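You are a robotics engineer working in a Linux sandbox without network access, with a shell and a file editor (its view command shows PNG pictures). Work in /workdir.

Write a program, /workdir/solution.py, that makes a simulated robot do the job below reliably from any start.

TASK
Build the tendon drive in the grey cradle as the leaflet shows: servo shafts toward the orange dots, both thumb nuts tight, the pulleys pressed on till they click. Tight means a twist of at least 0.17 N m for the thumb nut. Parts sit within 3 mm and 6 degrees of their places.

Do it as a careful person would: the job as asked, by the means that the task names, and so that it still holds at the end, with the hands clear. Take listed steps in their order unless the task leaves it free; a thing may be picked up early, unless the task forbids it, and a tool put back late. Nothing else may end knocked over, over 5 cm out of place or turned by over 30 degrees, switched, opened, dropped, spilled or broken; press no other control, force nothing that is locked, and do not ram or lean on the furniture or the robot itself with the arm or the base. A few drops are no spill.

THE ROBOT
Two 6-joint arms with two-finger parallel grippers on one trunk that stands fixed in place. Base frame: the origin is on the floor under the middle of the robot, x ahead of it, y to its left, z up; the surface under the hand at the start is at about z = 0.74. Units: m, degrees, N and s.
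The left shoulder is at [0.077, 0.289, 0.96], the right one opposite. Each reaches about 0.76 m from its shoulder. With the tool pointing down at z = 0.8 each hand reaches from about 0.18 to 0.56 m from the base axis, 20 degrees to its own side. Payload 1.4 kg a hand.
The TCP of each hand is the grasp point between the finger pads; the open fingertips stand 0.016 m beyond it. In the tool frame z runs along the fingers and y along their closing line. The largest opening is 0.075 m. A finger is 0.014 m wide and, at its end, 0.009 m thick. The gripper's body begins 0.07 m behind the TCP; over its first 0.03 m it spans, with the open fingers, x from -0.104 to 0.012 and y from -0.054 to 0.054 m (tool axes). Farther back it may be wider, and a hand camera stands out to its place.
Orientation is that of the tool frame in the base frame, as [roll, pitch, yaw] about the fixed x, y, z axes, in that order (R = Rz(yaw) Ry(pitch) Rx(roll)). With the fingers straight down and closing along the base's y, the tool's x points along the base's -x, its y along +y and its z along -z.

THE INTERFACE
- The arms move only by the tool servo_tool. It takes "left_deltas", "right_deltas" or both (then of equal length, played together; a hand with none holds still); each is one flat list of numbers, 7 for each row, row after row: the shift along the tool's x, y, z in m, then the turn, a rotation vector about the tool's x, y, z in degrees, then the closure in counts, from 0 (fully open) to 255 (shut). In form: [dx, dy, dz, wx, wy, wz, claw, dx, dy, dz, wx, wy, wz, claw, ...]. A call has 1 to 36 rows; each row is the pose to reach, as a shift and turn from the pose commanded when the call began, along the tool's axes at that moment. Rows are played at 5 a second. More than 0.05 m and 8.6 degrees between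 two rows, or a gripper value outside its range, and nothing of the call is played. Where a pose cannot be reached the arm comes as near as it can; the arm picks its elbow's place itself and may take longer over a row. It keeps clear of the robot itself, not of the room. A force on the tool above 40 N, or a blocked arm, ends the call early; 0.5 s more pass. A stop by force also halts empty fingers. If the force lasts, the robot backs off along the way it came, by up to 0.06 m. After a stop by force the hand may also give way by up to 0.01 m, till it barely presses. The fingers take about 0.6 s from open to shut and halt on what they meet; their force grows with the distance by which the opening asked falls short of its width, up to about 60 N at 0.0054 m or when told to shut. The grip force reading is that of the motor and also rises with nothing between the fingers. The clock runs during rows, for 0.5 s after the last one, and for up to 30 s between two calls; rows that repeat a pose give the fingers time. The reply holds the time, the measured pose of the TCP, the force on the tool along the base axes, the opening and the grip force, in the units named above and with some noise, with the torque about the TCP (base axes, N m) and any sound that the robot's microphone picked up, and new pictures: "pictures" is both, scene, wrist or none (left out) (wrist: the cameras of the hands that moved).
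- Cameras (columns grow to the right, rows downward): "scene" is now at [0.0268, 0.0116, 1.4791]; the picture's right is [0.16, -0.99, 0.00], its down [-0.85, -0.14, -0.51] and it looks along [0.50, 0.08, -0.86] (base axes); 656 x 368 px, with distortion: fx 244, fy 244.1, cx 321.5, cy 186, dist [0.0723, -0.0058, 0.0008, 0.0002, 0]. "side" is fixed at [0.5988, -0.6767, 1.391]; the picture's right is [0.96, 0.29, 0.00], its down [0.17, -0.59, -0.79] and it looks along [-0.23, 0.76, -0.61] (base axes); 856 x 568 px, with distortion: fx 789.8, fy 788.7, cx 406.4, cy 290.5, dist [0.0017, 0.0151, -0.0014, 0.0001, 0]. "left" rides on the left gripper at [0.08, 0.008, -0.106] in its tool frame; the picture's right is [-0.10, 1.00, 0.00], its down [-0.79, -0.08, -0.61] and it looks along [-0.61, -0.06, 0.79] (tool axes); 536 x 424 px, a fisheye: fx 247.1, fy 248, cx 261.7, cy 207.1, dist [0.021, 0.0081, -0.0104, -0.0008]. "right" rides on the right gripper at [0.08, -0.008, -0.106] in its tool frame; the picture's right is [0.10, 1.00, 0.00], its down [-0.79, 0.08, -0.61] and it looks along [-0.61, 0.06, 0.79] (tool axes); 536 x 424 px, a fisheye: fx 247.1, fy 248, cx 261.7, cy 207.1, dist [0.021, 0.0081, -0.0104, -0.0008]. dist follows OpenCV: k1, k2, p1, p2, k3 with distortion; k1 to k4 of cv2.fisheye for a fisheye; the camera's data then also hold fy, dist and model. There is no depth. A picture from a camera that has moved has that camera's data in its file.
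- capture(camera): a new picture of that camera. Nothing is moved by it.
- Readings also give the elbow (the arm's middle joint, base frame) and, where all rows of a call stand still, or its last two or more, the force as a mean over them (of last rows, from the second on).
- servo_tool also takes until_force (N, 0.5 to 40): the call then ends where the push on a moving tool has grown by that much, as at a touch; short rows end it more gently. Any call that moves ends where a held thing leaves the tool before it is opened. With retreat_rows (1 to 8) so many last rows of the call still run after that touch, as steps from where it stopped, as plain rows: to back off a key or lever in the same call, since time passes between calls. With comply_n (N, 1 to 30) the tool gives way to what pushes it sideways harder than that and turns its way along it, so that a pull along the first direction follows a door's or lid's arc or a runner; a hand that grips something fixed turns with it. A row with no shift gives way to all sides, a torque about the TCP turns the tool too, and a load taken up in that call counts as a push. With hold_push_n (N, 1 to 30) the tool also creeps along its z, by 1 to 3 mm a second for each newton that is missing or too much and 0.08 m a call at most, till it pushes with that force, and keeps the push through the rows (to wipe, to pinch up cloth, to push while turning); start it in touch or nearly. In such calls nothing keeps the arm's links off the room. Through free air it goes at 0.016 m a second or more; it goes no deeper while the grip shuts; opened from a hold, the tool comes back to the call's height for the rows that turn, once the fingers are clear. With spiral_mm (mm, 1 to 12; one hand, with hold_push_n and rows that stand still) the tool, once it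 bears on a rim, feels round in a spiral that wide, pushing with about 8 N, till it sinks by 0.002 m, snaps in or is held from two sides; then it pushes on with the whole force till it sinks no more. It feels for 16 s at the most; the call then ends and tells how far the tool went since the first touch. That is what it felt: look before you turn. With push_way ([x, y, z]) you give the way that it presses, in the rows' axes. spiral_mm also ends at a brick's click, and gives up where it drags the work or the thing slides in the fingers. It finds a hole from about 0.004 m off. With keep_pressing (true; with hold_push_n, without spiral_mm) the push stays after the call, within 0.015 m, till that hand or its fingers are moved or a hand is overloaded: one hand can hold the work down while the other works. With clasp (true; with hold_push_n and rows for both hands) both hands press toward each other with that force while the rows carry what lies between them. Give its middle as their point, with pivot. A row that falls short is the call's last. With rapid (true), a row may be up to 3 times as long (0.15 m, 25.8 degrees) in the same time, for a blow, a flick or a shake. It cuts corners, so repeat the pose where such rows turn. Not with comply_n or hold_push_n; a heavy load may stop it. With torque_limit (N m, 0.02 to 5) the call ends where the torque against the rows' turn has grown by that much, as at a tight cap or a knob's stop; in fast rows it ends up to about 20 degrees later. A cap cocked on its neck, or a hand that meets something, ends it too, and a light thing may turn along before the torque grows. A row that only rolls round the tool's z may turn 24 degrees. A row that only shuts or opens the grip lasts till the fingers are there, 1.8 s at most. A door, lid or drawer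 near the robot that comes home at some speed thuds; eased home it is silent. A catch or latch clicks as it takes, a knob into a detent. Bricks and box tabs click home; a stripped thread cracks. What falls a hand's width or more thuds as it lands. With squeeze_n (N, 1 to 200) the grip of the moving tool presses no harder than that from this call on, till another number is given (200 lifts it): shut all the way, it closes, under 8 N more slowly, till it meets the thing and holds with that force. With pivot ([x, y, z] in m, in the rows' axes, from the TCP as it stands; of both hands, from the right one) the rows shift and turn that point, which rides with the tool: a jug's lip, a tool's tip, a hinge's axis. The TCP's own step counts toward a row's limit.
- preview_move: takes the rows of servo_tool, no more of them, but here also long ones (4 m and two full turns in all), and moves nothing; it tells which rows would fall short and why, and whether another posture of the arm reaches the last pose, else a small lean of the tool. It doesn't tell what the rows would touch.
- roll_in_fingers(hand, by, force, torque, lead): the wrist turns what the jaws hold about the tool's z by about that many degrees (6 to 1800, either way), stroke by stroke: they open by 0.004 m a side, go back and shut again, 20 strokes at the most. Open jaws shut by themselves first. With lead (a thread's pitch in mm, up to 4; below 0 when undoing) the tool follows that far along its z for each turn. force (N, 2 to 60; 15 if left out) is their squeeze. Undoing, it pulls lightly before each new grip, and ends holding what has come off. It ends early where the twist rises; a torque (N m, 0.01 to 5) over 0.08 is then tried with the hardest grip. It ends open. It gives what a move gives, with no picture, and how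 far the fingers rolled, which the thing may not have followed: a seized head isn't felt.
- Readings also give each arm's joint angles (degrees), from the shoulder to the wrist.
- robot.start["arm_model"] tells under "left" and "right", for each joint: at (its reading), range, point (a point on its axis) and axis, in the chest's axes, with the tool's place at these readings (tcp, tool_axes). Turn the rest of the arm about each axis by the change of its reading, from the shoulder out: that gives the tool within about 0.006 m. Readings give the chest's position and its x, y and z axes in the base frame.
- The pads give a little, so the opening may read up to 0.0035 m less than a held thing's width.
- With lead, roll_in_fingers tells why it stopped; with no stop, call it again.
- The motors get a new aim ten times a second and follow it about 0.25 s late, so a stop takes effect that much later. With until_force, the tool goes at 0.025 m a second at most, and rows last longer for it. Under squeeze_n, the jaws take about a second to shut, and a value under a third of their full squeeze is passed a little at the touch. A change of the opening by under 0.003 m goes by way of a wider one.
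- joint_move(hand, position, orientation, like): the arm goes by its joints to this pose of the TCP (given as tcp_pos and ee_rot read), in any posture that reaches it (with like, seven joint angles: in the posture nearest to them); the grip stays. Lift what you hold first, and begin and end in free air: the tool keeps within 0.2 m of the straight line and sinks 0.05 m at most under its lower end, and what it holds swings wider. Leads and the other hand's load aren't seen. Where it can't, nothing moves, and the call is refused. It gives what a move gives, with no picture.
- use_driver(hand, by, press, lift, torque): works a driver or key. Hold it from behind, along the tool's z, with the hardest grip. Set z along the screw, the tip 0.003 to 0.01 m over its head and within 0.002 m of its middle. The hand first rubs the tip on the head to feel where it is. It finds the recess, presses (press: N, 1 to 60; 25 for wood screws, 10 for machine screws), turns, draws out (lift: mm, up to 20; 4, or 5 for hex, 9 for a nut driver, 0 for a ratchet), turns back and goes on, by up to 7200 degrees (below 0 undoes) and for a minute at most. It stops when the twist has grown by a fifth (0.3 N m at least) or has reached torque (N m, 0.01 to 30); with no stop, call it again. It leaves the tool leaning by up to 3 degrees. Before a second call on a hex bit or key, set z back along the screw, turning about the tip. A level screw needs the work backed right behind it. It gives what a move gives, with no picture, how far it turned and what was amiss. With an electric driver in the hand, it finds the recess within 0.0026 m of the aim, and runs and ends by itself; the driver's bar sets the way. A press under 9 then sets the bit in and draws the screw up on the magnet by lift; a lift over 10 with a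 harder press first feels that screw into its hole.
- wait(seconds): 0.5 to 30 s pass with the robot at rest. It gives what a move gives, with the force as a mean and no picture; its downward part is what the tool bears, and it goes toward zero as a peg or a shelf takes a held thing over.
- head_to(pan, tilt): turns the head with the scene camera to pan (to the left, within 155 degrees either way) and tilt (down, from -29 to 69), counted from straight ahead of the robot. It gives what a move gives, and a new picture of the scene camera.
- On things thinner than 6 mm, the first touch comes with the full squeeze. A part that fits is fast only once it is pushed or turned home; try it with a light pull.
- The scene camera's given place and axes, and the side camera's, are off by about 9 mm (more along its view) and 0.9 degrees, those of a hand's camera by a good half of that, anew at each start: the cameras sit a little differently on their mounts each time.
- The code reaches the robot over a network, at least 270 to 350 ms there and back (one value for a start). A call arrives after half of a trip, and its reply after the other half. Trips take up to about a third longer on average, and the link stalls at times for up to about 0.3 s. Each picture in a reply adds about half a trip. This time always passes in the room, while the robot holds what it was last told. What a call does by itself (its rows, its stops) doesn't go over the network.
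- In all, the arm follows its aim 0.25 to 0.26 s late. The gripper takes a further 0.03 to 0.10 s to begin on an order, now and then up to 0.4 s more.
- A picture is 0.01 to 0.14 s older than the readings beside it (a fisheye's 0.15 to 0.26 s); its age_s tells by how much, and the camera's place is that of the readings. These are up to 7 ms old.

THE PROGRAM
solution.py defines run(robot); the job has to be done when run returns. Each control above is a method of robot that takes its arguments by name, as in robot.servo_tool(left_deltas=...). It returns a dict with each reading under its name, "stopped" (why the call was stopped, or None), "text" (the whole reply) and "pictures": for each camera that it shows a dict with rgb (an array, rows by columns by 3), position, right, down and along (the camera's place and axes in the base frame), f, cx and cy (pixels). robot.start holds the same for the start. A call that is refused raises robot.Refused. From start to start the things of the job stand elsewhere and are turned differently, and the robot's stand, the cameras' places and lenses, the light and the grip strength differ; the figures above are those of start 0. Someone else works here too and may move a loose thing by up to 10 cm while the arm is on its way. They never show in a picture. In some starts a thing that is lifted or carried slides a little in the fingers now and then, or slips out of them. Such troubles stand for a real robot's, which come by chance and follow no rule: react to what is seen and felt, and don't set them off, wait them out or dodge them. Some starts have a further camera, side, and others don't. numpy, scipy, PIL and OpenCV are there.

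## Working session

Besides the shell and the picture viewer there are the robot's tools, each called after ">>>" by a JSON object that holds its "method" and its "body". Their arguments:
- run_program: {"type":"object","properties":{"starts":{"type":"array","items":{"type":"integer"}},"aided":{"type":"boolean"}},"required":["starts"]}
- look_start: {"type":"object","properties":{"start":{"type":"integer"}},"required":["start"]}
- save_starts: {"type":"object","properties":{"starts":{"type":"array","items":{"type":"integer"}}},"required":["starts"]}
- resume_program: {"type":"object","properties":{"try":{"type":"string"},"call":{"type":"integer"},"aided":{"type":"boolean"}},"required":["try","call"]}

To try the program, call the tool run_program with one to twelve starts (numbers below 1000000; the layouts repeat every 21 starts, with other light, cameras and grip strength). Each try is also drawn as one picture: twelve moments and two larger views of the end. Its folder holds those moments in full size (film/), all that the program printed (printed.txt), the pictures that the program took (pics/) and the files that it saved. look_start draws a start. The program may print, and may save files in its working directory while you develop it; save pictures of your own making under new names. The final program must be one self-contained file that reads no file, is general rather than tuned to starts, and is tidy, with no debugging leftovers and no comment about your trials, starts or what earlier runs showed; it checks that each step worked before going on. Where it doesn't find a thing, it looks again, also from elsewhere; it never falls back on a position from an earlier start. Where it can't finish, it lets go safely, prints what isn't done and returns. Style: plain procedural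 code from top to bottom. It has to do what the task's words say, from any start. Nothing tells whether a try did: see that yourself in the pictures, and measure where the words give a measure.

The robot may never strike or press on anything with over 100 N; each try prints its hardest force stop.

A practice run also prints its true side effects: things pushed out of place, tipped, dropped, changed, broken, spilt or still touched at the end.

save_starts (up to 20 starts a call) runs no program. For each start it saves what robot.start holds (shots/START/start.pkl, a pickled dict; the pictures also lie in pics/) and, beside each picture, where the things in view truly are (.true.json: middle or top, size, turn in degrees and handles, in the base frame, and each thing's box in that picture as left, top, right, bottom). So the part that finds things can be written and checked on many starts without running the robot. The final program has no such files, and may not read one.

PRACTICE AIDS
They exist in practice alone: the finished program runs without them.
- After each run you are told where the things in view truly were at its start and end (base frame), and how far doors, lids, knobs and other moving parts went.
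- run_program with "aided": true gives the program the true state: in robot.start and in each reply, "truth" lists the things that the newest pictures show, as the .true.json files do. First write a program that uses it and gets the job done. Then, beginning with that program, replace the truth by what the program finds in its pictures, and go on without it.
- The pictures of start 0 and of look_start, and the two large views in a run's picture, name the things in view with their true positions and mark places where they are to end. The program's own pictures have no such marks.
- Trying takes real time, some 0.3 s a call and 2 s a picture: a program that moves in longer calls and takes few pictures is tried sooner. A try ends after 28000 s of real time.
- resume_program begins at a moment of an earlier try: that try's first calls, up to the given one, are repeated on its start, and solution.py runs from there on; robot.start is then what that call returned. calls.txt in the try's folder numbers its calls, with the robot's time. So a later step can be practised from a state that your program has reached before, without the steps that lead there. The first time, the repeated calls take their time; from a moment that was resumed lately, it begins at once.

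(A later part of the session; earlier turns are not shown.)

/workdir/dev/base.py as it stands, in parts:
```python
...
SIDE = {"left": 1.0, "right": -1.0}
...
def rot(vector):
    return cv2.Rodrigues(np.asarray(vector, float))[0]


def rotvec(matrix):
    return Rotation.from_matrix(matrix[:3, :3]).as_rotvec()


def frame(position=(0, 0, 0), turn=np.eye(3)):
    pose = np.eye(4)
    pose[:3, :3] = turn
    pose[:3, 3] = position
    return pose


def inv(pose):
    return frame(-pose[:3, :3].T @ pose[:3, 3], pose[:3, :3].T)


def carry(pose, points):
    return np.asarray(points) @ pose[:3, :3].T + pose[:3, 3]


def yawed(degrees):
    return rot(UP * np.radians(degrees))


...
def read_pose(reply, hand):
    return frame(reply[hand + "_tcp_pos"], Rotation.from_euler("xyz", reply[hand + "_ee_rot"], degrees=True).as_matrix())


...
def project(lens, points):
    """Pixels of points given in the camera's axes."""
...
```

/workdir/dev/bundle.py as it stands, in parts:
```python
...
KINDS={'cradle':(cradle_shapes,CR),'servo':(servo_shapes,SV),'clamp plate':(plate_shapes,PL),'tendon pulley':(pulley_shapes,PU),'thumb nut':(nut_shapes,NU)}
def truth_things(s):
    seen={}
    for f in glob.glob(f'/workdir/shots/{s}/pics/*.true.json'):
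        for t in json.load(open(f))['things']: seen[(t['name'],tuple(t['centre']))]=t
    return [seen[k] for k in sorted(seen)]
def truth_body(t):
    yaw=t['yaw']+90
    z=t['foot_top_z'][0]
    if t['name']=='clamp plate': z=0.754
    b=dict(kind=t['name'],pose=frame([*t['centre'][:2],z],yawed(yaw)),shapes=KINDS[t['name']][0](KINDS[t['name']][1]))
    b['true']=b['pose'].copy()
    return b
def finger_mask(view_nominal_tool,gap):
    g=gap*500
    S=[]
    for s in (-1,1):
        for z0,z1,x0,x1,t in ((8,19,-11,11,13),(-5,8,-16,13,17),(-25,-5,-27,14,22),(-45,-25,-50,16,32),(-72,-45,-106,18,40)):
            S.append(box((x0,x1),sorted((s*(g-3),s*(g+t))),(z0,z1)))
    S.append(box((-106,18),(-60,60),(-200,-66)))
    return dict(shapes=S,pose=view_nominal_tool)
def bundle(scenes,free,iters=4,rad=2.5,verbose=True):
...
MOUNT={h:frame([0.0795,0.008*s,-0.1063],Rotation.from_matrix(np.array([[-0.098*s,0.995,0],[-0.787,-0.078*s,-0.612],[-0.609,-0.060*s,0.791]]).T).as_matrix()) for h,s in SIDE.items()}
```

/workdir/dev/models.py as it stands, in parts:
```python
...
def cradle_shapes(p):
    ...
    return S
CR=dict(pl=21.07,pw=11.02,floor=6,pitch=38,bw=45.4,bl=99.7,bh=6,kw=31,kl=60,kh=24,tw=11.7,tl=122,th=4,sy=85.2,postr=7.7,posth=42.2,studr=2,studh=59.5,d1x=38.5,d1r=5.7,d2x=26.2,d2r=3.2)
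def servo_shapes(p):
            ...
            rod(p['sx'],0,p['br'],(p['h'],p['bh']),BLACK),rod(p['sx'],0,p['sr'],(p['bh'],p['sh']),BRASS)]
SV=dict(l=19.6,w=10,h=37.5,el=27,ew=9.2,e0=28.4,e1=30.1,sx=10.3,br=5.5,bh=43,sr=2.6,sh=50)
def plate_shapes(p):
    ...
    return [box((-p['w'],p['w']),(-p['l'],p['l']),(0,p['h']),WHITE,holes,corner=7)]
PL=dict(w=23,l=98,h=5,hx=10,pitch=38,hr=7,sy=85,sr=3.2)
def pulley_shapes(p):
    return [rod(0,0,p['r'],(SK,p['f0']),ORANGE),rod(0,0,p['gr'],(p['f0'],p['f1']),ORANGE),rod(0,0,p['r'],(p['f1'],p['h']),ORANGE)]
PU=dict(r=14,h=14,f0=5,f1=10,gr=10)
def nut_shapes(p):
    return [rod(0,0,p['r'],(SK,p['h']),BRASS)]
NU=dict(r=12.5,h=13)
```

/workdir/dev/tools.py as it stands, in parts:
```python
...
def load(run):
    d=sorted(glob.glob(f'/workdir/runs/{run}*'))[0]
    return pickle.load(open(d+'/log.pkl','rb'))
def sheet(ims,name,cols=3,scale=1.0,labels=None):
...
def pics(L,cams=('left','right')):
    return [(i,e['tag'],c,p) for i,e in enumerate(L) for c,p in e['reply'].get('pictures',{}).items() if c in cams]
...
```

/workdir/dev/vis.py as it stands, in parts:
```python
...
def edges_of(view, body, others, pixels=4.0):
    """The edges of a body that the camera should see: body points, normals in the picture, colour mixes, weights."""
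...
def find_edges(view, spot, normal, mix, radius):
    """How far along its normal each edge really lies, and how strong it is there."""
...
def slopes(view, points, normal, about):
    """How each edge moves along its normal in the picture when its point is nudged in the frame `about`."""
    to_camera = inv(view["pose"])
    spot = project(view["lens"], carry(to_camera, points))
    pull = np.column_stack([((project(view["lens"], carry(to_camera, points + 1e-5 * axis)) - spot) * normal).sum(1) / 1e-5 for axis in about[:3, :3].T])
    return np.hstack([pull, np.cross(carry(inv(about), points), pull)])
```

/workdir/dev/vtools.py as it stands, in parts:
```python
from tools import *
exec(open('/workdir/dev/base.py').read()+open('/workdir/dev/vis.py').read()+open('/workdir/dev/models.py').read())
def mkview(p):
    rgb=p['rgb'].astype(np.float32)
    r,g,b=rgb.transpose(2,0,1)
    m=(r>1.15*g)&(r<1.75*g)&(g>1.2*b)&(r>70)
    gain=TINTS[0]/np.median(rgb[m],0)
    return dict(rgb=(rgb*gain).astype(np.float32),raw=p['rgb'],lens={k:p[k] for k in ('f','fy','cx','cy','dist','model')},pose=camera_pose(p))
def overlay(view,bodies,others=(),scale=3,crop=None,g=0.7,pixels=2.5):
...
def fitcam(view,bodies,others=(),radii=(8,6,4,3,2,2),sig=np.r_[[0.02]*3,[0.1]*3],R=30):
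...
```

View /workdir/tmp/a.png

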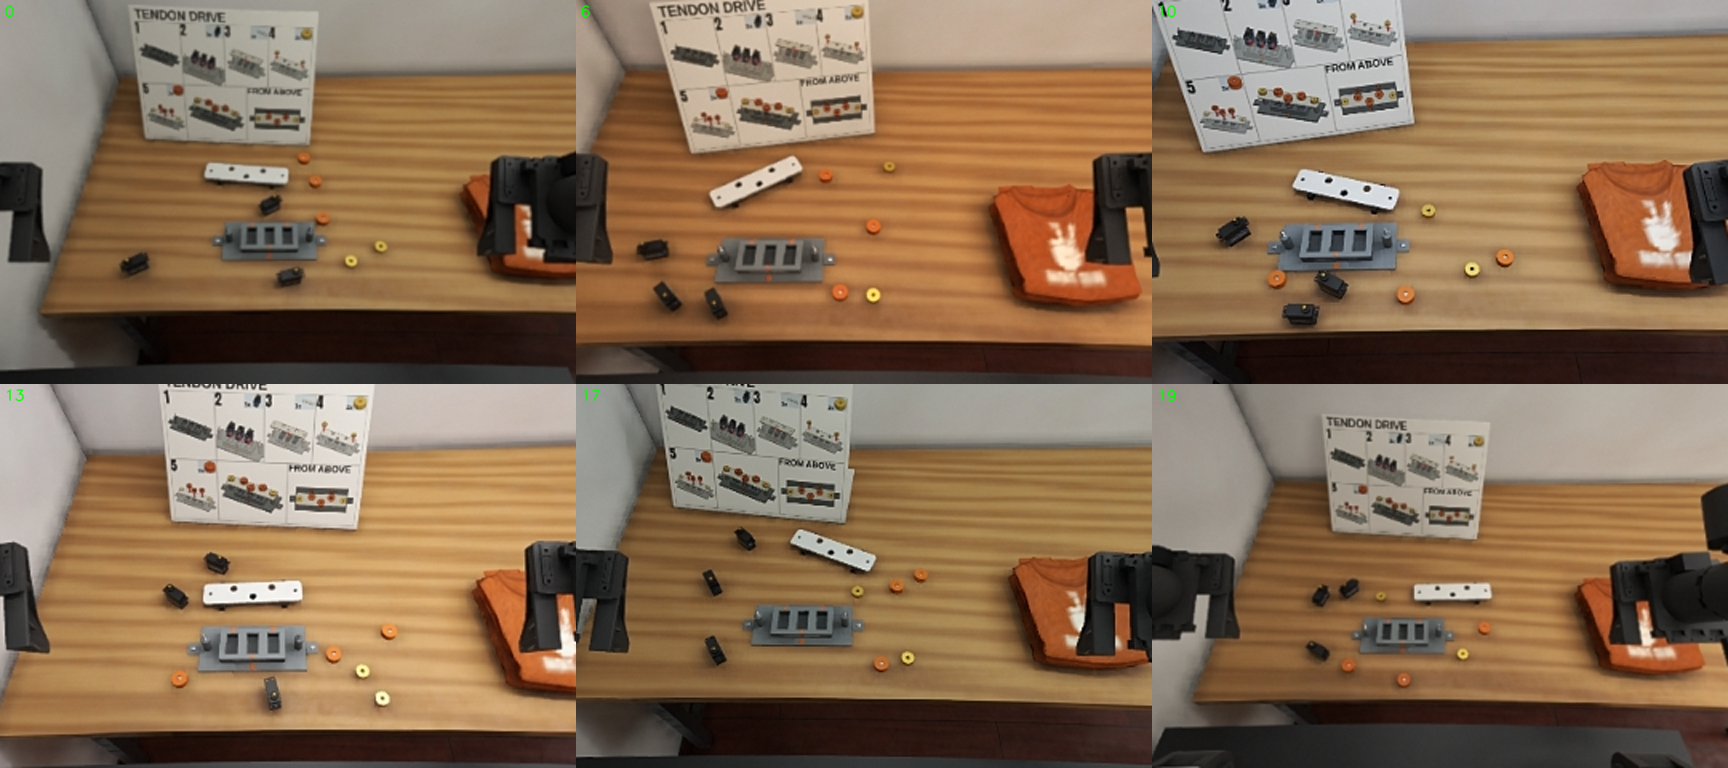

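View /workdir/tmp/b.png

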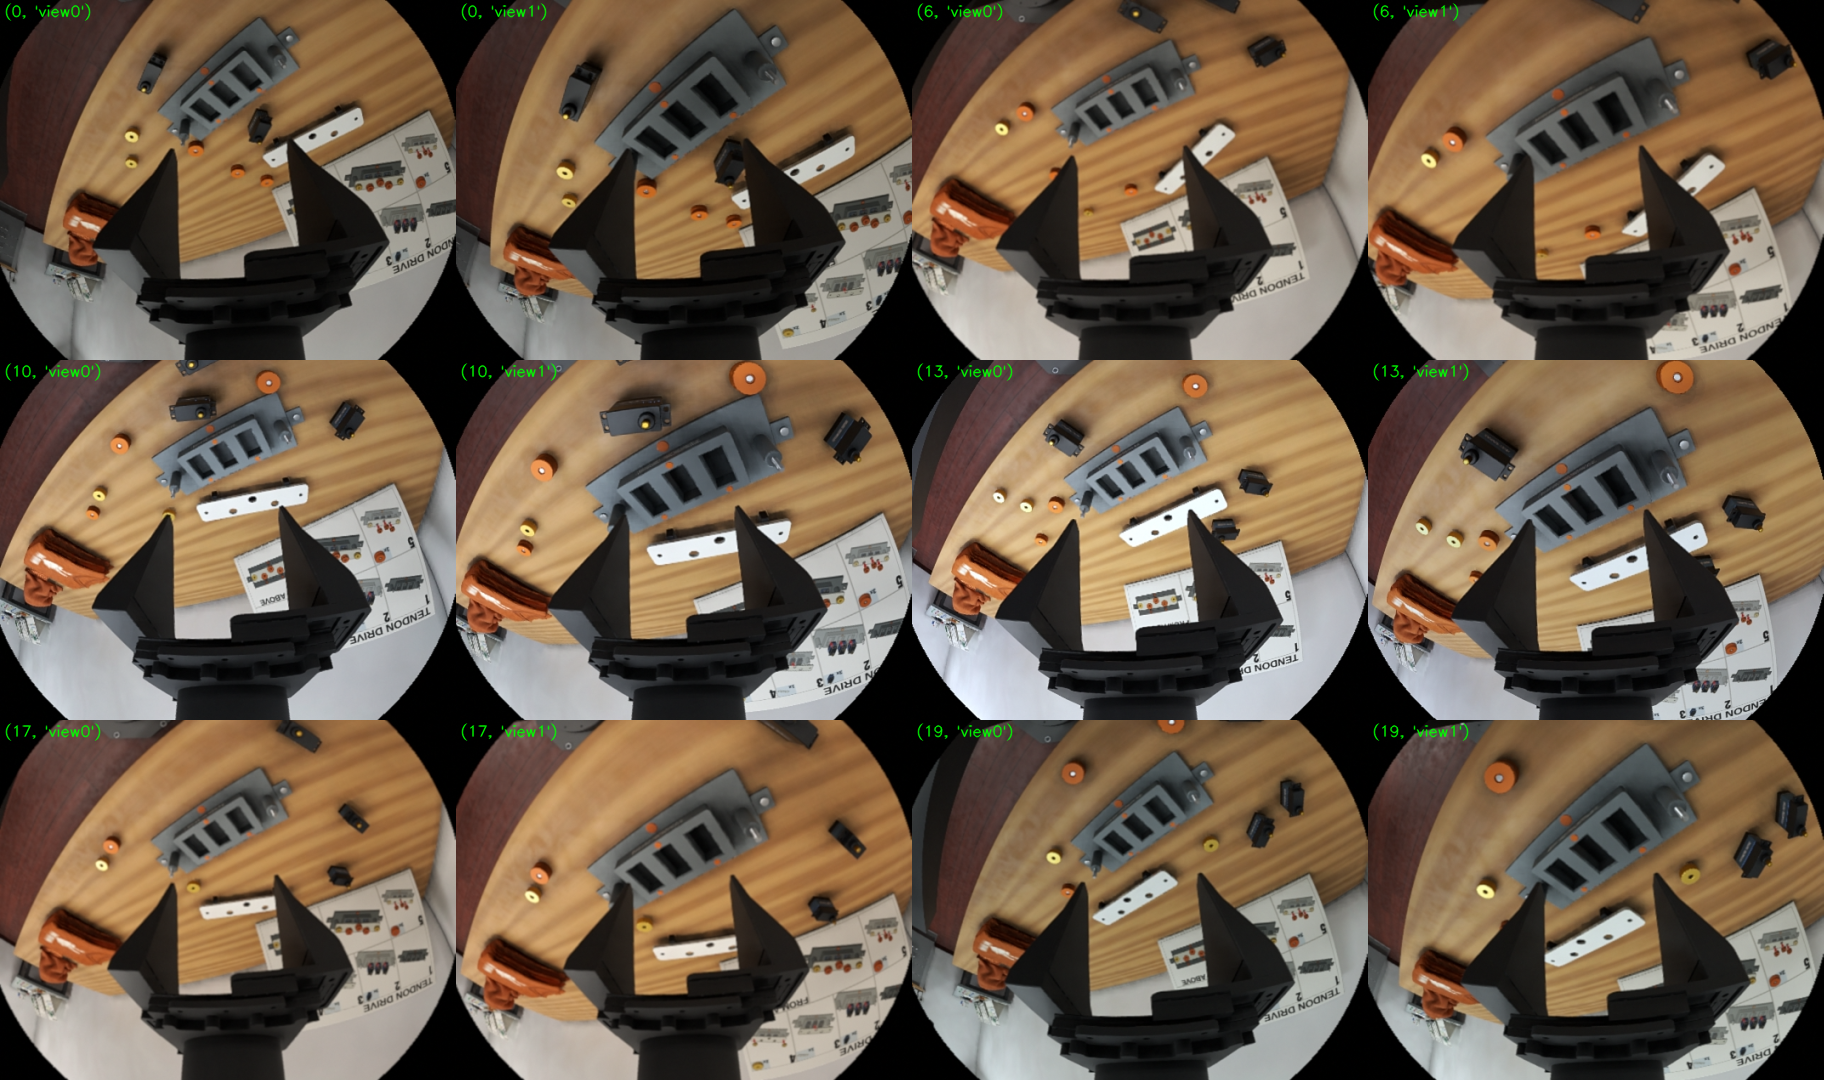

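```bash
cd /workdir; python3 - <<'EOF'
import re
s=open('dev/models.py').read()
s=s.replace("CR=dict(pl=21.07,pw=11.02,floor=6,pitch=38,bw=45.4,bl=99.7,bh=6,kw=31,kl=60,kh=24,tw=11.7,tl=122,th=4,sy=85.2,postr=7.7,posth=42.2,studr=2,studh=59.5,d1x=38.5,d1r=5.7,d2x=26.2,d2r=3.2)",
"CR=dict(sk=1,pl=20.75,pw=10.35,floor=5.65,pitch=38,bw=45.5,bl=99.7,bh=5.6,kw=31.1,kl=60,kh=23.3,tw=11.8,tl=122.2,th=3.1,sy=85.2,postr=7.7,posth=41.5,studr=2.2,studh=59,d1x=38.65,d1r=5.6,d2x=26.3,d2r=3.1)")
s=s.replace("SV=dict(l=19.6,w=10,h=37.5,el=27,ew=9.2,e0=28.4,e1=30.1,sx=10.3,br=5.5,bh=43,sr=2.6,sh=50)","SV=dict(sk=1,l=19.5,w=9.9,h=37.5,el=27,ew=9.1,e0=28.4,e1=30.1,sx=10,br=6,bh=42.9,sr=2.75,sh=50)")
s=s.replace("PL=dict(w=23,l=98,h=5,hx=10,pitch=38,hr=7,sy=85,sr=3.2)","PL=dict(w=23,l=98,h=5,hx=10,pitch=38,hr=7.3,sy=85.1,sr=3.1)")
s=s.replace("PU=dict(r=14,h=14,f0=5,f1=10,gr=10)","PU=dict(sk=1,r=14.2,h=14,f0=5.3,f1=10.4,gr=9.2)").replace("NU=dict(r=12.5,h=13)","NU=dict(sk=1,r=12.6,h=13)")
s=s.replace("SK=3.0\n","").replace("SK","p['sk']")
open('dev/models.py','w').write(s)
EOF
cat >> dev/bundle.py <<'EOF'

FINGER=np.array([[8.7,20.8,-49.8],[8.2,15.2,-35],[8.2,9,-20.1],[7.5,6.6,-12.2],[7.8,4,1.7],[7.6,2,13.7],[6,1,16],[5.2,-0.1,15.4],[-3.7,-0.2,14.9],[-15.3,-0.5,0.7],[-31.6,0.4,-18.7],[-48.4,1.6,-36.5]])/1e3
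def fit_mount(hand,views):
    pts=[];ways=[]
    for a,b in zip(FINGER,FINGER[1:]):
        n=max(2,int(np.linalg.norm(b-a)/0.0015));pts+=[a+(b-a)*(k+.5)/n for k in range(n)];ways+=[b-a]*n
    pts=np.array(pts);ways=np.array(ways);x=np.zeros(6);sig=np.array([.003,.003,.005,.005,.005,.005])
    for rad in (25,20,12,8,5,4,3,2,2):
        H=np.diag(1/sig**2);g=-x/sig**2;es=[]
        for v,gap in views:
            v=dict(v,pose=MOUNT[hand]@frame(x[:3],rot(x[3:])))
            for s in (-1,1):
                P=(pts+[0,gap/2,0])*[1,s,1];tc=inv(v['pose']);uv=project(v['lens'],carry(tc,P));al=project(v['lens'],carry(tc,P+1e-3*ways*[1,s,1]))-uv
                n=al[:,::-1]*[1,-1]/np.linalg.norm(al,axis=1)[:,None]*-s
                d,st=find_edges(v,uv,n,np.tile(CONTRAST[BLACK,WOOD],(len(n),1)),rad)
                J=-slopes(v,P,n,v['pose']);w=0.3*np.clip(st/0.25,0,1)**2/(1+(d/(rad/3))**2)
                H+=J.T@(J*w[:,None]);g+=J.T@(w*d);es.append(np.median(abs(d)))
        x=x+np.linalg.solve(H,g)
    return MOUNT[hand]@frame(x[:3],rot(x[3:])),x,np.mean(es)
def search(view,body,others,reach,yaws,blur=2.0):
    sm=cv2.GaussianBlur(view['rgb'],(0,0),blur);gy,gx=np.gradient(sm,axis=(0,1))
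    step=blur*np.linalg.norm(body['pose'][:3,3]-view['pose'][:3,3])/view['lens']['f']
    k=np.arange(-int(reach/step),int(reach/step)+1)*step
    sh=np.stack(np.meshgrid(k,k,[0.0]),-1).reshape(-1,3);sh=sh[np.linalg.norm(sh,axis=1)<=reach];best=(-9,None)
    for yaw in yaws:
        b=dict(body,pose=frame(body['pose'][:3,3],yawed(yaw)@body['pose'][:3,:3]))
        own,n,mix,w=edges_of(view,b,others,2.5*blur)
        if len(own)<4: continue
        at=project(view['lens'],carry(inv(view['pose']),carry(b['pose'],own)[:,None]+sh)).astype(np.float32)
        r=np.einsum('nkc,nc->nk',cv2.remap(gx,at,None,1),mix*n[:,:1])+np.einsum('nkc,nc->nk',cv2.remap(gy,at,None,1),mix*n[:,1:])
        sc=w@np.clip(r*blur*2.5,-0.1,0.5)/w.sum()
        if sc.max()>best[0]: best=(sc.max(),frame(sh[sc.argmax()])@b['pose'])
    return best
CP={0:(.436,0),1:(.486,.05),2:(.436,0),3:(.486,0),4:(.486,.05),5:(.436,0),6:(.385,.15),7:(.436,0),8:(.536,0),9:(.486,.05),10:(.436,.15),11:(.486,.15),12:(.486,0),13:(.385,.05),14:(.486,0),15:(.436,.05),16:(.486,0),17:(.436,.10),18:(.385,.10),19:(.385,.05),20:(.436,.10)}
EOF
cat > tmp/t11.py <<'EOF'
import sys,time;sys.path.insert(0,'/workdir/dev')
from bundle import *
scenes=[];meta=[]
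for s in (0,6,10,13,17,19):
    L=load(f'005_start{s}' if s else '005_start0')
    bodies=[dict(kind='cradle',pose=frame([*CP[s],0.74]),shapes=cradle_shapes(CR))]+[truth_body(t) for t in truth_things(s) if t['name'] in KINDS]
    views=[]
    for h in SIDE:
        P=pics(L,(h,))
        M,x,e=fit_mount(h,[(mkview(p),L[i]['reply'][h+'_finger_gap']) for i,_,_,p in P[:2]]);print(s,h,x,e)
        for i,tag,c,p in P[2:]:
            v=mkview(p);T=read_pose(L[i]['reply'],h);v['pose']=T@M
            v['mask']=finger_mask(T,L[i]['reply'][h+'_finger_gap']);v['mask']['rel']=inv(M)
            t0=time.time()
            sc,B=search(v,bodies[0],bodies[1:]+[v['mask']],0.03,(-8,-4,0,4,8),3.0)
            v['pose']=bodies[0]['pose']@inv(B)@v['pose'];v['mask']['pose']=v['pose']@inv(M)
            r=fitcam(v,bodies[:1],bodies[1:]+[v['mask']],radii=(12,10,8,6,4,3,2,2),R=0)
            v['mask']['pose']=v['pose']@inv(M)
            r2=fitcam(v,bodies,[v['mask']],radii=(4,3,2,2),R=0)
            E=v['pose']@inv(M);print(tag,'%.2f'%sc,np.round(r,2),np.round(r2,2),np.round((E-T)[:3,3]*1e3,1),np.round(np.degrees(rotvec(E@inv(T))),2),'%.1f'%(time.time()-t0))
            v.update(hand=h,read=T,M=M,tag=tag,start=s,good=r2[1]);v['rgb']=v['rgb']
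            views.append(v)
    scenes.append((bodies,views))
for b,vs in scenes:
    for v in vs: v['rgb']=v['rgb'].astype(np.float16)
pickle.dump(scenes,open('tmp/b3.pkl','wb'))
EOF
rm tmp/b0.pkl tmp/b1.pkl; python3 tmp/t11.py
```

```text
0 left [-0.0058  0.0048  0.0075 -0.0021 -0.0001  0.0036] 0.09836736145617903
view0 0.35 [0.28 0.55] [0.34 0.52] [-1.  0.  1.] [ 0.09 -0.73  0.47] 0.8
view1 0.38 [0.32 0.48] [0.34 0.49] [-1.  -0.3  0.3] [ 0.12 -0.85  0.41] 1.1
view3 0.39 [0.32 0.48] [0.36 0.47] [-1.3 -1.6 -1.3] [ 0.44 -1.26  0.22] 1.0
view5 0.40 [0.29 0.58] [0.31 0.55] [-0.3 -0.  -0.2] [ 0.13 -0.74  0.42] 1.1
view6 0.39 [0.34 0.5 ] [0.36 0.5 ] [-1.4  1.1  0.9] [ 0.11 -0.67  0.5 ] 1.0
view7 0.41 [0.4  0.42] [0.4  0.47] [-1.9  1.2  1.7] [-0.05 -0.71  0.35] 1.0
view8 0.39 [0.32 0.47] [0.33 0.48] [-1.7 -0.3 -0.1] [-0.16 -0.93  0.38] 1.0
view9 0.37 [0.31 0.49] [0.33 0.51] [-1.1 -0.1 -0.2] [ 0.38 -0.72  0.34] 1.1
view10 0.39 [0.36 0.44] [0.37 0.47] [-0.6 -0.3 -0.5] [ 0.3  -1.02  0.55] 1.4
from1 0.40 [0.34 0.44] [0.36 0.48] [-2.1 -1.8 -0.1] [ 0.34 -1.02  0.35] 1.6
degauss 0.39 [0.35 0.42] [0.37 0.47] [ 0.  -0.7 -0. ] [ 0.2  -1.07  0.56] 1.2
from-1 0.40 [0.35 0.42] [0.36 0.47] [-0.9 -0.6 -0.3] [ 0.26 -0.88  0.54] 1.3
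degauss 0.40 [0.34 0.44] [0.36 0.48] [-1.2 -0.6  0.2] [ 0.36 -0.97  0.49] 1.2
0 right [ 0.0015 -0.0019 -0.0034  0.0005 -0.0013 -0.0053] 0.08288819172009008
view0 0.33 [0.28 0.55] [0.35 0.5 ] [-3.5 -2.7  1.2] [ 1.82  1.95 -5.45] 0.8
view1 0.38 [0.3  0.55] [0.35 0.51] [-3.4 -4.   0.7] [ 1.52  1.56 -5.6 ] 1.2
view3 0.34 [0.3 0.6] [0.36 0.58] [-3.6 -6.  -0.9] [ 1.13  1.08 -6.1 ] 1.1
view5 0.36 [0.34 0.45] [0.38 0.44] [-0.4 -2.3  0.2] [ 1.12  0.87 -5.63] 1.1
view6 0.36 [0.34 0.52] [0.38 0.49] [-5.8 -4.4 -0.4] [ 2.85  2.56 -3.98] 1.5
view7 0.39 [0.4  0.44] [0.44 0.44] [-6.2 -4.2  0.2] [ 3.07  2.87 -3.55] 1.1
view8 0.35 [0.27 0.54] [0.34 0.51] [-2.4 -4.6  4.5] [ 0.65  3.34 -5.07] 1.2
view9 0.37 [0.33 0.47] [0.39 0.46] [-3.4 -4.4 -4.2] [ 3.06  0.45 -4.79] 1.0
view10 0.36 [0.36 0.42] [0.39 0.42] [-1.5 -2.7  0.1] [ 1.68  0.87 -5.41] 1.2
from1 0.36 [0.36 0.42] [0.39 0.44] [-1.8 -2.4 -0.2] [ 2.04  0.9  -5.12] 1.2
degauss 0.36 [0.34 0.43] [0.37 0.45] [-0.4 -3.5  0.6] [ 2.08  0.88 -5.48] 1.2
from-1 0.37 [0.36 0.41] [0.39 0.43] [-1.  -3.8 -0.7] [ 1.96  0.92 -5.46] 1.1
degauss 0.38 [0.35 0.43] [0.38 0.45] [-1.7 -2.1  0.2] [ 2.07  0.85 -5.28] 1.1
6 left [ 0.0036  0.001   0.0016 -0.0002  0.0035  0.0035] 0.09012544063460207
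view0 0.35 [0.31 0.52] [0.39 0.47] [-0.1  6.2 -0.7] [2.5  1.46 0.42] 1.0
view1 0.38 [0.33 0.49] [0.39 0.45] [0.4 5.3 0.3] [2.67 1.43 0.34] 1.4
view2 0.37 [0.27 0.65] [0.32 0.64] [1.2 2.9 1.7] [ 2.52  1.14 -0.87] 1.5
view3 0.36 [0.27 0.54] [0.39 0.49] [0.7 5.8 0.2] [ 2.8   1.09 -0.16] 1.4
view4 0.34 [0.28 0.44] [0.35 0.45] [3.5 3.9 3.2] [ 2.64  1.15 -0.55] 1.7
view5 0.38 [0.29 0.57] [0.32 0.54] [0.4 4.1 1.2] [ 2.66  1.68 -0.17] 1.9
view6 0.33 [0.33 0.46] [0.38 0.43] [-0.3  5.1 -5. ] [2.31 1.76 1.04] 1.7
view7 0.29 [0.39 0.46] [0.44 0.47] [ 2.1  4.1 -6.2] [2.45 2.61 0.63] 1.4
view8 0.39 [0.32 0.45] [0.42 0.4 ] [2.  5.5 2.1] [2.81 0.64 0.13] 1.0
view9 0.36 [0.32 0.49] [0.36 0.45] [-0.9  2.3 -2.7] [2.53 2.14 0.32] 1.1
view10 0.37 [0.34 0.47] [0.44 0.38] [ 0.6  5.6 -0.3] [2.54 1.36 0.07] 1.3
from1 0.39 [0.34 0.48] [0.43 0.4 ] [-0.1  4.5 -0.9] [2.65 1.28 0.01] 1.2
degauss 0.38 [0.33 0.49] [0.43 0.4 ] [ 0.1  5.3 -1.1] [2.54 1.36 0.08] 1.3
from-1 0.38 [0.33 0.49] [0.43 0.4 ] [ 0.4  5.9 -1. ] [2.56 1.43 0.19] 1.1
degauss 0.37 [0.33 0.49] [0.42 0.4 ] [ 0.7  5.3 -0.7] [2.57 1.1  0.09] 1.1
6 right [-0.0008  0.0027 -0.0057 -0.0013  0.0018  0.0044] 0.08966860416711286
view0 0.34 [0.25 0.57] [0.31 0.56] [-3.1  2.7 -2.6] [-0.97 -1.51  0.75] 0.8
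view6 0.37 [0.3  0.52] [0.35 0.55] [-3.7  1.3 -2.9] [-1.02 -1.64  0.61] 1.0
view7 0.40 [0.42 0.48] [0.45 0.43] [-2.5  1.9  0. ] [-0.9  -1.86  0.61] 1.1
view8 0.36 [0.33 0.5 ] [0.34 0.58] [-1.6  0.5 -4.7] [-0.57 -1.83  0.72] 1.2
view9 0.36 [0.28 0.57] [0.32 0.54] [-3.1  1.5 -3.1] [-1.09 -1.31  0.78] 1.2
10 left [-0.0013  0.0015  0.0015 -0.0002 -0.0008 -0.0039] 0.08611904268257828
view0 0.34 [0.3  0.56] [0.36 0.49] [-0.5 -1.   2.9] [ 0.21 -1.85 -2.41] 0.9
view1 0.37 [0.32 0.46] [0.37 0.47] [-0.4 -1.9  2.2] [-0.01 -1.89 -2.56] 1.2
view2 0.36 [0.25 0.68] [0.31 0.65] [-0.6 -4.  -0.3] [-0.79 -1.78 -2.65] 1.2
view3 0.37 [0.26 0.53] [0.35 0.49] [-0.8 -0.9  0.3] [-0.29 -1.61 -2.48] 1.1
view4 0.33 [0.3  0.53] [0.34 0.49] [ 3.1 -5.2 -1.6] [-1.46 -1.58 -2.31] 1.1
view5 0.35 [0.29 0.5 ] [0.33 0.51] [ 1.5 -3.8  1.2] [-0.45 -1.62 -2.74] 1.1
view6 0.36 [0.31 0.5 ] [0.34 0.48] [-1.4 -1.2  4.3] [ 0.96 -2.09 -2.12] 1.1
view7 0.35 [0.34 0.52] [0.37 0.51] [-0.9 -1.1  5.4] [ 1.11 -2.07 -1.94] 1.2
view8 0.36 [0.3  0.46] [0.37 0.45] [-1.3 -2.9  2.6] [ 0.17 -0.73 -2.23] 1.1
view9 0.36 [0.31 0.49] [0.36 0.46] [ 0.  -0.8  0.6] [ 0.24 -2.98 -2.34] 1.3
view10 0.34 [0.33 0.43] [0.38 0.44] [-0.6 -1.4  1.6] [-0.04 -1.63 -2.46] 1.7
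from1 0.36 [0.32 0.46] [0.37 0.46] [-1.3 -2.7  2.4] [ 0.33 -1.68 -2.6 ] 1.3
degauss 0.35 [0.32 0.46] [0.37 0.46] [-1.1 -2.2  2.6] [ 0.17 -1.64 -2.58] 1.5
from-1 0.35 [0.31 0.45] [0.37 0.47] [-0.8 -1.2  2.2] [ 0.12 -1.57 -2.44] 1.6
degauss 0.36 [0.32 0.45] [0.37 0.46] [-1.1 -2.3  2.3] [ 0.14 -1.61 -2.56] 1.5
10 right [ 0.0056 -0.0039  0.0021  0.0021  0.0044  0.0032] 0.09880835707599461
view6 0.22 [0.29 0.53] [0.33 0.56] [  8.  -10.4  -9.3] [-5.18 -0.73  4.37] 1.5
view7 0.22 [0.4  0.44] [0.41 0.48] [ 8.4 -9.6 -9.5] [-5.01 -1.19  4.55] 1.1
13 left [ 0.0013 -0.0016  0.0058  0.0011  0.0037  0.002 ] 0.112184843566947
view0 0.31 [0.26 0.55] [0.39 0.47] [-9.1  8.6 -3. ] [-0.67  3.94  8.92] 1.3
view1 0.35 [0.28 0.5 ] [0.43 0.41] [-8.1 10.6 -2.2] [-0.03  3.57  9.41] 1.8
view2 0.40 [0.26 0.69] [0.35 0.62] [ 3.   8.2 -1.3] [2.23 0.76 9.23] 1.3
view3 0.35 [0.25 0.57] [0.36 0.45] [-1.6  9.2 -0.8] [1.24 2.46 9.87] 1.3
view4 0.27 [0.29 0.6 ] [0.34 0.52] [-7.8 20.   0.2] [ 2.9   1.07 10.03] 1.4
view5 0.33 [0.3  0.57] [0.39 0.5 ] [-11.4  13.7  -2.6] [0.68 3.14 9.31] 1.6
view6 0.29 [0.35 0.48] [0.43 0.43] [-8.9 11.  -7.1] [-2.9   5.75  7.08] 1.3
view7 0.25 [0.37 0.47] [0.45 0.44] [-8.   9.5 -6.8] [-3.27  6.23  6.25] 1.1
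view8 0.35 [0.3  0.49] [0.45 0.41] [-7.1 12.1 -8.2] [-2.54  0.69  7.89] 1.4
view9 0.32 [0.3  0.53] [0.41 0.46] [-8.   7.7  3.2] [0.99 7.14 8.13] 1.2
view10 0.36 [0.31 0.51] [0.4  0.44] [-3.7  9.9 -2.2] [-0.49  2.72  9.46] 1.3
from1 0.37 [0.31 0.48] [0.39 0.44] [-5.   8.6 -3.3] [-1.13  2.67  8.88] 1.3
degauss 0.36 [0.31 0.47] [0.39 0.43] [-4.8  9.3 -3.2] [-1.17  2.64  9.07] 1.6
from-1 0.35 [0.31 0.48] [0.39 0.44] [-4.1 10.1 -3.3] [-1.16  2.59  9.15] 1.2
degauss 0.36 [0.31 0.48] [0.39 0.44] [-4.3  8.7 -3.4] [-1.11  2.4   9.07] 1.3
13 right [ 0.0008  0.0021 -0.0002 -0.0027  0.0016 -0.    ] 0.09679667247848696
view0 0.29 [0.24 0.56] [0.36 0.49] [ 0.8 -9.9 -1.9] [-2.67  1.08 -2.43] 0.8
view1 0.31 [0.28 0.52] [0.38 0.48] [  1.7 -10.2  -0.9] [-2.9   1.   -2.46] 1.2
view3 0.32 [0.27 0.63] [0.36 0.57] [  1.6 -11.    1.5] [-3.14  0.53 -2.29] 1.2
view5 0.35 [0.32 0.49] [0.43 0.38] [ 2.1 -9.2 -1.3] [-3.06  0.34 -1.78] 1.4
view6 0.28 [0.3  0.51] [0.39 0.49] [ 0.2 -9.  -6.9] [-2.27  1.81 -2.48] 1.4
view7 0.26 [0.39 0.5 ] [0.5  0.37] [ 2.9 -9.1 -8. ] [-2.17  2.04 -2.28] 1.3
view8 0.28 [0.3  0.52] [0.36 0.49] [ 0.  -8.  -2.2] [-3.49  2.3  -2.28] 1.3
view9 0.36 [0.29 0.55] [0.4  0.44] [  3.1 -10.3  -1.6] [-2.06 -0.26 -2.15] 1.3
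view10 0.35 [0.34 0.45] [0.43 0.38] [ 2.  -9.5 -1.5] [-2.87  0.2  -1.87] 1.5
from1 0.36 [0.33 0.48] [0.42 0.4 ] [ 1.8 -9.1 -1.6] [-2.65  0.24 -1.99] 1.4
degauss 0.37 [0.34 0.47] [0.42 0.4 ] [ 2.2 -8.8 -2.1] [-2.58  0.11 -1.97] 1.5
from-1 0.36 [0.35 0.47] [0.42 0.39] [  3.  -10.6  -2.1] [-2.66  0.32 -2.16] 1.8
degauss 0.36 [0.34 0.47] [0.42 0.4 ] [  2.8 -10.4  -1.8] [-2.66  0.39 -2.21] 1.7
17 left [-0.0017 -0.0029 -0.011   0.0041  0.0022 -0.0009] 0.15561343631101449
view0 0.33 [0.3  0.53] [0.38 0.47] [0.  7.3 0.2] [ 1.98  1.6  -1.23] 1.2
view1 0.37 [0.3  0.49] [0.34 0.49] [0.  7.6 1. ] [ 1.89  1.56 -1.33] 1.4
view2 0.34 [0.26 0.64] [0.32 0.61] [1.  2.7 2.6] [ 1.08  1.91 -1.51] 1.5
view3 0.36 [0.29 0.54] [0.34 0.49] [-0.3  7.4  1.6] [ 1.6   1.59 -1.33] 1.5
view4 0.34 [0.26 0.42] [0.33 0.44] [5.8 4.8 2.3] [ 1.29  1.6  -1.31] 1.6
view5 0.33 [0.29 0.55] [0.33 0.53] [1.1 6.  0.9] [ 1.27  1.52 -1.59] 1.6
view6 0.31 [0.37 0.4 ] [0.39 0.42] [-1.   8.5 -4.3] [ 2.26  1.41 -1.06] 1.8
view7 0.32 [0.41 0.42] [0.45 0.42] [-0.9  7.1 -5.1] [ 2.43  1.32 -1.16] 1.5
view8 0.39 [0.31 0.49] [0.38 0.44] [0.8 8.5 1.2] [ 2.6   1.75 -1.2 ] 1.5
view9 0.38 [0.32 0.49] [0.36 0.47] [-0.6  5.7 -0.7] [ 1.22  1.11 -1.22] 1.8
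view10 0.37 [0.33 0.47] [0.37 0.45] [-0.3  8.5  0.8] [ 1.77  1.86 -1.31] 1.8
from1 0.35 [0.33 0.48] [0.37 0.45] [-1.5  7.   0.1] [ 1.99  1.72 -1.45] 1.6
degauss 0.36 [0.35 0.46] [0.38 0.45] [-1.6  7.1  0.1] [ 2.    1.82 -1.41] 1.7
from-1 0.36 [0.35 0.46] [0.38 0.45] [-1.   8.4  0. ] [ 1.92  1.82 -1.28] 1.8
degauss 0.36 [0.34 0.47] [0.38 0.45] [-0.9  8.7  0.1] [ 1.97  1.85 -1.27] 1.6
17 right [ 0.0025  0.0013  0.0024  0.0051  0.001  -0.0018] 0.1282556226416115
view0 0.33 [0.25 0.56] [0.33 0.52] [-0.4 -4.3 -2.1] [-0.74  1.51 -4.25] 1.4
view6 0.34 [0.31 0.49] [0.34 0.54] [-1.8 -6.8 -5.3] [ 0.09  2.2  -3.56] 1.6
view7 0.37 [0.39 0.48] [0.41 0.49] [-3.2 -7.5 -4.1] [ 0.27  2.36 -3.15] 1.5
view8 0.34 [0.29 0.49] [0.32 0.52] [-0.3 -5.4 -1.9] [-1.75  2.47 -3.7 ] 1.6
view9 0.38 [0.3  0.52] [0.34 0.5 ] [ 0.1 -5.6 -4.9] [ 0.25  0.02 -3.98] 1.8
19 left [-0.0043 -0.0029  0.0065  0.006  -0.0017 -0.0021] 0.11949464776102027
view0 0.36 [0.27 0.54] [0.37 0.5 ] [-2.2  4.  -0.7] [0.79 0.83 0.41] 1.3
view1 0.39 [0.29 0.49] [0.39 0.46] [-2.   3.4 -0.8] [0.8  0.67 0.32] 1.7
view2 0.41 [0.28 0.65] [0.36 0.54] [0.  1.3 0.2] [0.19 0.25 0.48] 1.5
view3 0.40 [0.29 0.54] [0.42 0.44] [ 0.2  5.2 -0.1] [0.34 0.86 0.55] 1.4
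view4 0.38 [0.26 0.47] [0.32 0.47] [ 2.2  3.9 -0.2] [0.79 0.51 0.81] 1.6
view5 0.39 [0.3  0.55] [0.39 0.47] [-1.6  3.7 -0.7] [0.62 0.82 0.3 ] 1.7
view6 0.39 [0.33 0.5 ] [0.4  0.46] [-1.6  4.9 -2.7] [0.74 1.1  0.2 ] 1.6
view7 0.39 [0.41 0.42] [0.47 0.43] [-0.9  3.8 -3.1] [ 0.77  0.96 -0.03] 1.6
view8 0.40 [0.31 0.49] [0.4  0.47] [-1.1  4.8 -1.7] [0.83 0.64 0.4 ] 1.7
view9 0.38 [0.3  0.51] [0.4  0.45] [-1.9  2.9 -0.2] [0.56 1.02 0.25] 1.6
view10 0.40 [0.32 0.49] [0.44 0.38] [-0.7  4.8 -0.7] [0.32 1.06 0.21] 1.7
from1 0.41 [0.32 0.49] [0.43 0.42] [-2.2  4.  -1.2] [ 0.36  0.87 -0.07] 1.6
degauss 0.41 [0.32 0.48] [0.44 0.41] [-1.6  4.2 -1.3] [ 0.42  0.97 -0.02] 1.6
from-1 0.41 [0.32 0.48] [0.44 0.4 ] [-2.   4.  -1.6] [ 0.41  0.98 -0.03] 1.5
degauss 0.42 [0.33 0.49] [0.44 0.41] [-1.4  4.4 -1.2] [0.44 0.99 0.15] 1.6
19 right [ 0.0055 -0.0021 -0.0085 -0.0005 -0.0016 -0.0048] 0.11622759363747145
view0 0.33 [0.24 0.55] [0.36 0.5 ] [-0.2 -6.6 -0.8] [-2.27 -0.84  1.65] 1.1
view1 0.36 [0.28 0.54] [0.36 0.53] [ 1.  -5.8 -0.8] [-2.32 -0.78  1.81] 1.7
view3 0.35 [0.28 0.61] [0.35 0.52] [ 2.7 -4.6 -0. ] [-1.5  -0.77  1.96] 1.5
view5 0.37 [0.3  0.48] [0.43 0.41] [-0.3 -4.4 -2.2] [-2.94 -0.34  1.75] 1.6
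view6 0.32 [0.31 0.51] [0.41 0.5 ] [-0.9 -5.6 -4.5] [-2.74 -1.21  1.25] 1.6
view7 0.31 [0.42 0.47] [0.44 0.47] [ 1.2 -6.6 -4.1] [-2.72 -1.06  1.25] 1.5
view8 0.33 [0.29 0.5 ] [0.35 0.51] [-0.3 -5.3 -2.9] [-1.8  -1.26  1.44] 1.6
view9 0.37 [0.29 0.54] [0.38 0.5 ] [ 1.2 -6.2 -0.1] [-2.9  -0.62  1.69] 1.5
view10 0.38 [0.35 0.47] [0.46 0.37] [-0.5 -5.3 -1.5] [-2.96 -0.4   1.89] 1.7
from1 0.38 [0.35 0.48] [0.45 0.41] [-1.1 -4.9 -1.8] [-3.2  -0.58  1.7 ] 1.6
degauss 0.38 [0.35 0.48] [0.44 0.4 ] [-0.6 -5.5 -2. ] [-3.18 -0.47  1.62] 1.6
from-1 0.37 [0.34 0.48] [0.44 0.4 ] [-0.  -6.3 -2.2] [-3.16 -0.38  1.59] 1.5
degauss 0.39 [0.35 0.48] [0.45 0.39] [-0.5 -6.7 -2.1] [-3.22 -0.43  1.53] 1.5
```

```bash
cd /workdir; cat > tmp/t12.py <<'EOF'
import sys,time;sys.path.insert(0,'/workdir/dev')
from bundle import *
scenes=pickle.load(open('tmp/b3.pkl','rb'))
for b,vs in scenes:
    for v in vs: v['rgb']=v['rgb'].astype(np.float32)
sc=[(b,[v for v in vs if v['tag'].startswith('view')]) for b,vs in scenes]
bundle(sc,{'cradle':[k for k in CR if k!='pitch'],'servo':list(SV),'clamp plate':[k for k in PL if k not in('h',)],'tendon pulley':list(PU),'thumb nut':list(NU)},iters=4)
for b,vs in scenes:
    for v in vs:
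        if not v['tag'].startswith('view'):
            v['mask']['pose']=v['pose']@inv(v['M']);fitcam(v,b,[v['mask']],radii=(3,2,2),R=0)
    print(b[0]['pose'][:3,3],rotvec(b[0]['pose']))
pickle.dump([[{k:v[k] for k in ('pose','hand','read','M','tag','start')} for v in vs] for b,vs in scenes],open('tmp/poses.pkl','wb'))
b,vs=scenes[2]
sheet([overlay(vs[k],b,[dict(vs[k]['mask'],pose=vs[k]['pose']@vs[k]['mask']['rel'])],3)[:800,250:1450] for k in (1,10)],'a',1)
EOF
python3 tmp/t12.py
```

```text
0 0.4240683373569841 46020.46250289151
1 0.3425650084057213 52634.3904670665
2 0.3253048454731284 54958.14831439837
3 0.3202604465893765 55306.51014410581
cradle {'sk': 3.43, 'pl': 20.29, 'pw': 10.25, 'floor': 6.24, 'pitch': 38.0, 'bw': 45.6, 'bl': 99.57, 'bh': 5.54, 'kw': 30.99, 'kl': 59.82, 'kh': 23.27, 'tw': 11.91, 'tl': 121.86, 'th': 3.19, 'sy': 85.03, 'postr': 7.64, 'posth': 41.42, 'studr': 2.13, 'studh': 58.66, 'd1x': 38.47, 'd1r': 5.57, 'd2x': 26.25, 'd2r': 3.04}
servo {'sk': 0.5, 'l': 19.54, 'w': 9.7, 'h': 36.47, 'el': 26.96, 'ew': 9.04, 'e0': 27.06, 'e1': 28.98, 'sx': 9.99, 'br': 6.34, 'bh': 41.47, 'sr': 2.49, 'sh': 48.72}
clamp plate {'w': 23.25, 'l': 98.21, 'h': 5.0, 'hx': 10.01, 'pitch': 38.04, 'hr': 7.11, 'sy': 85.06, 'sr': 2.99}
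tendon pulley {'sk': 0.9, 'r': 14.12, 'h': 13.35, 'f0': 4.83, 'f1': 8.9, 'gr': 9.7}
thumb nut {'sk': 3.46, 'r': 12.86, 'h': 12.98}
[0.436  0.0002 0.74  ] [0.     0.     0.0007]
[0.3856 0.15   0.74  ] [0.     0.     0.0012]
[0.4361 0.1499 0.74  ] [ 0.      0.     -0.0011]
[0.3858 0.0497 0.74  ] [0.     0.     0.0006]
[0.4358 0.0998 0.74  ] [0.     0.     0.0014]
[0.3857 0.0498 0.74  ] [0.     0.     0.0014]
```

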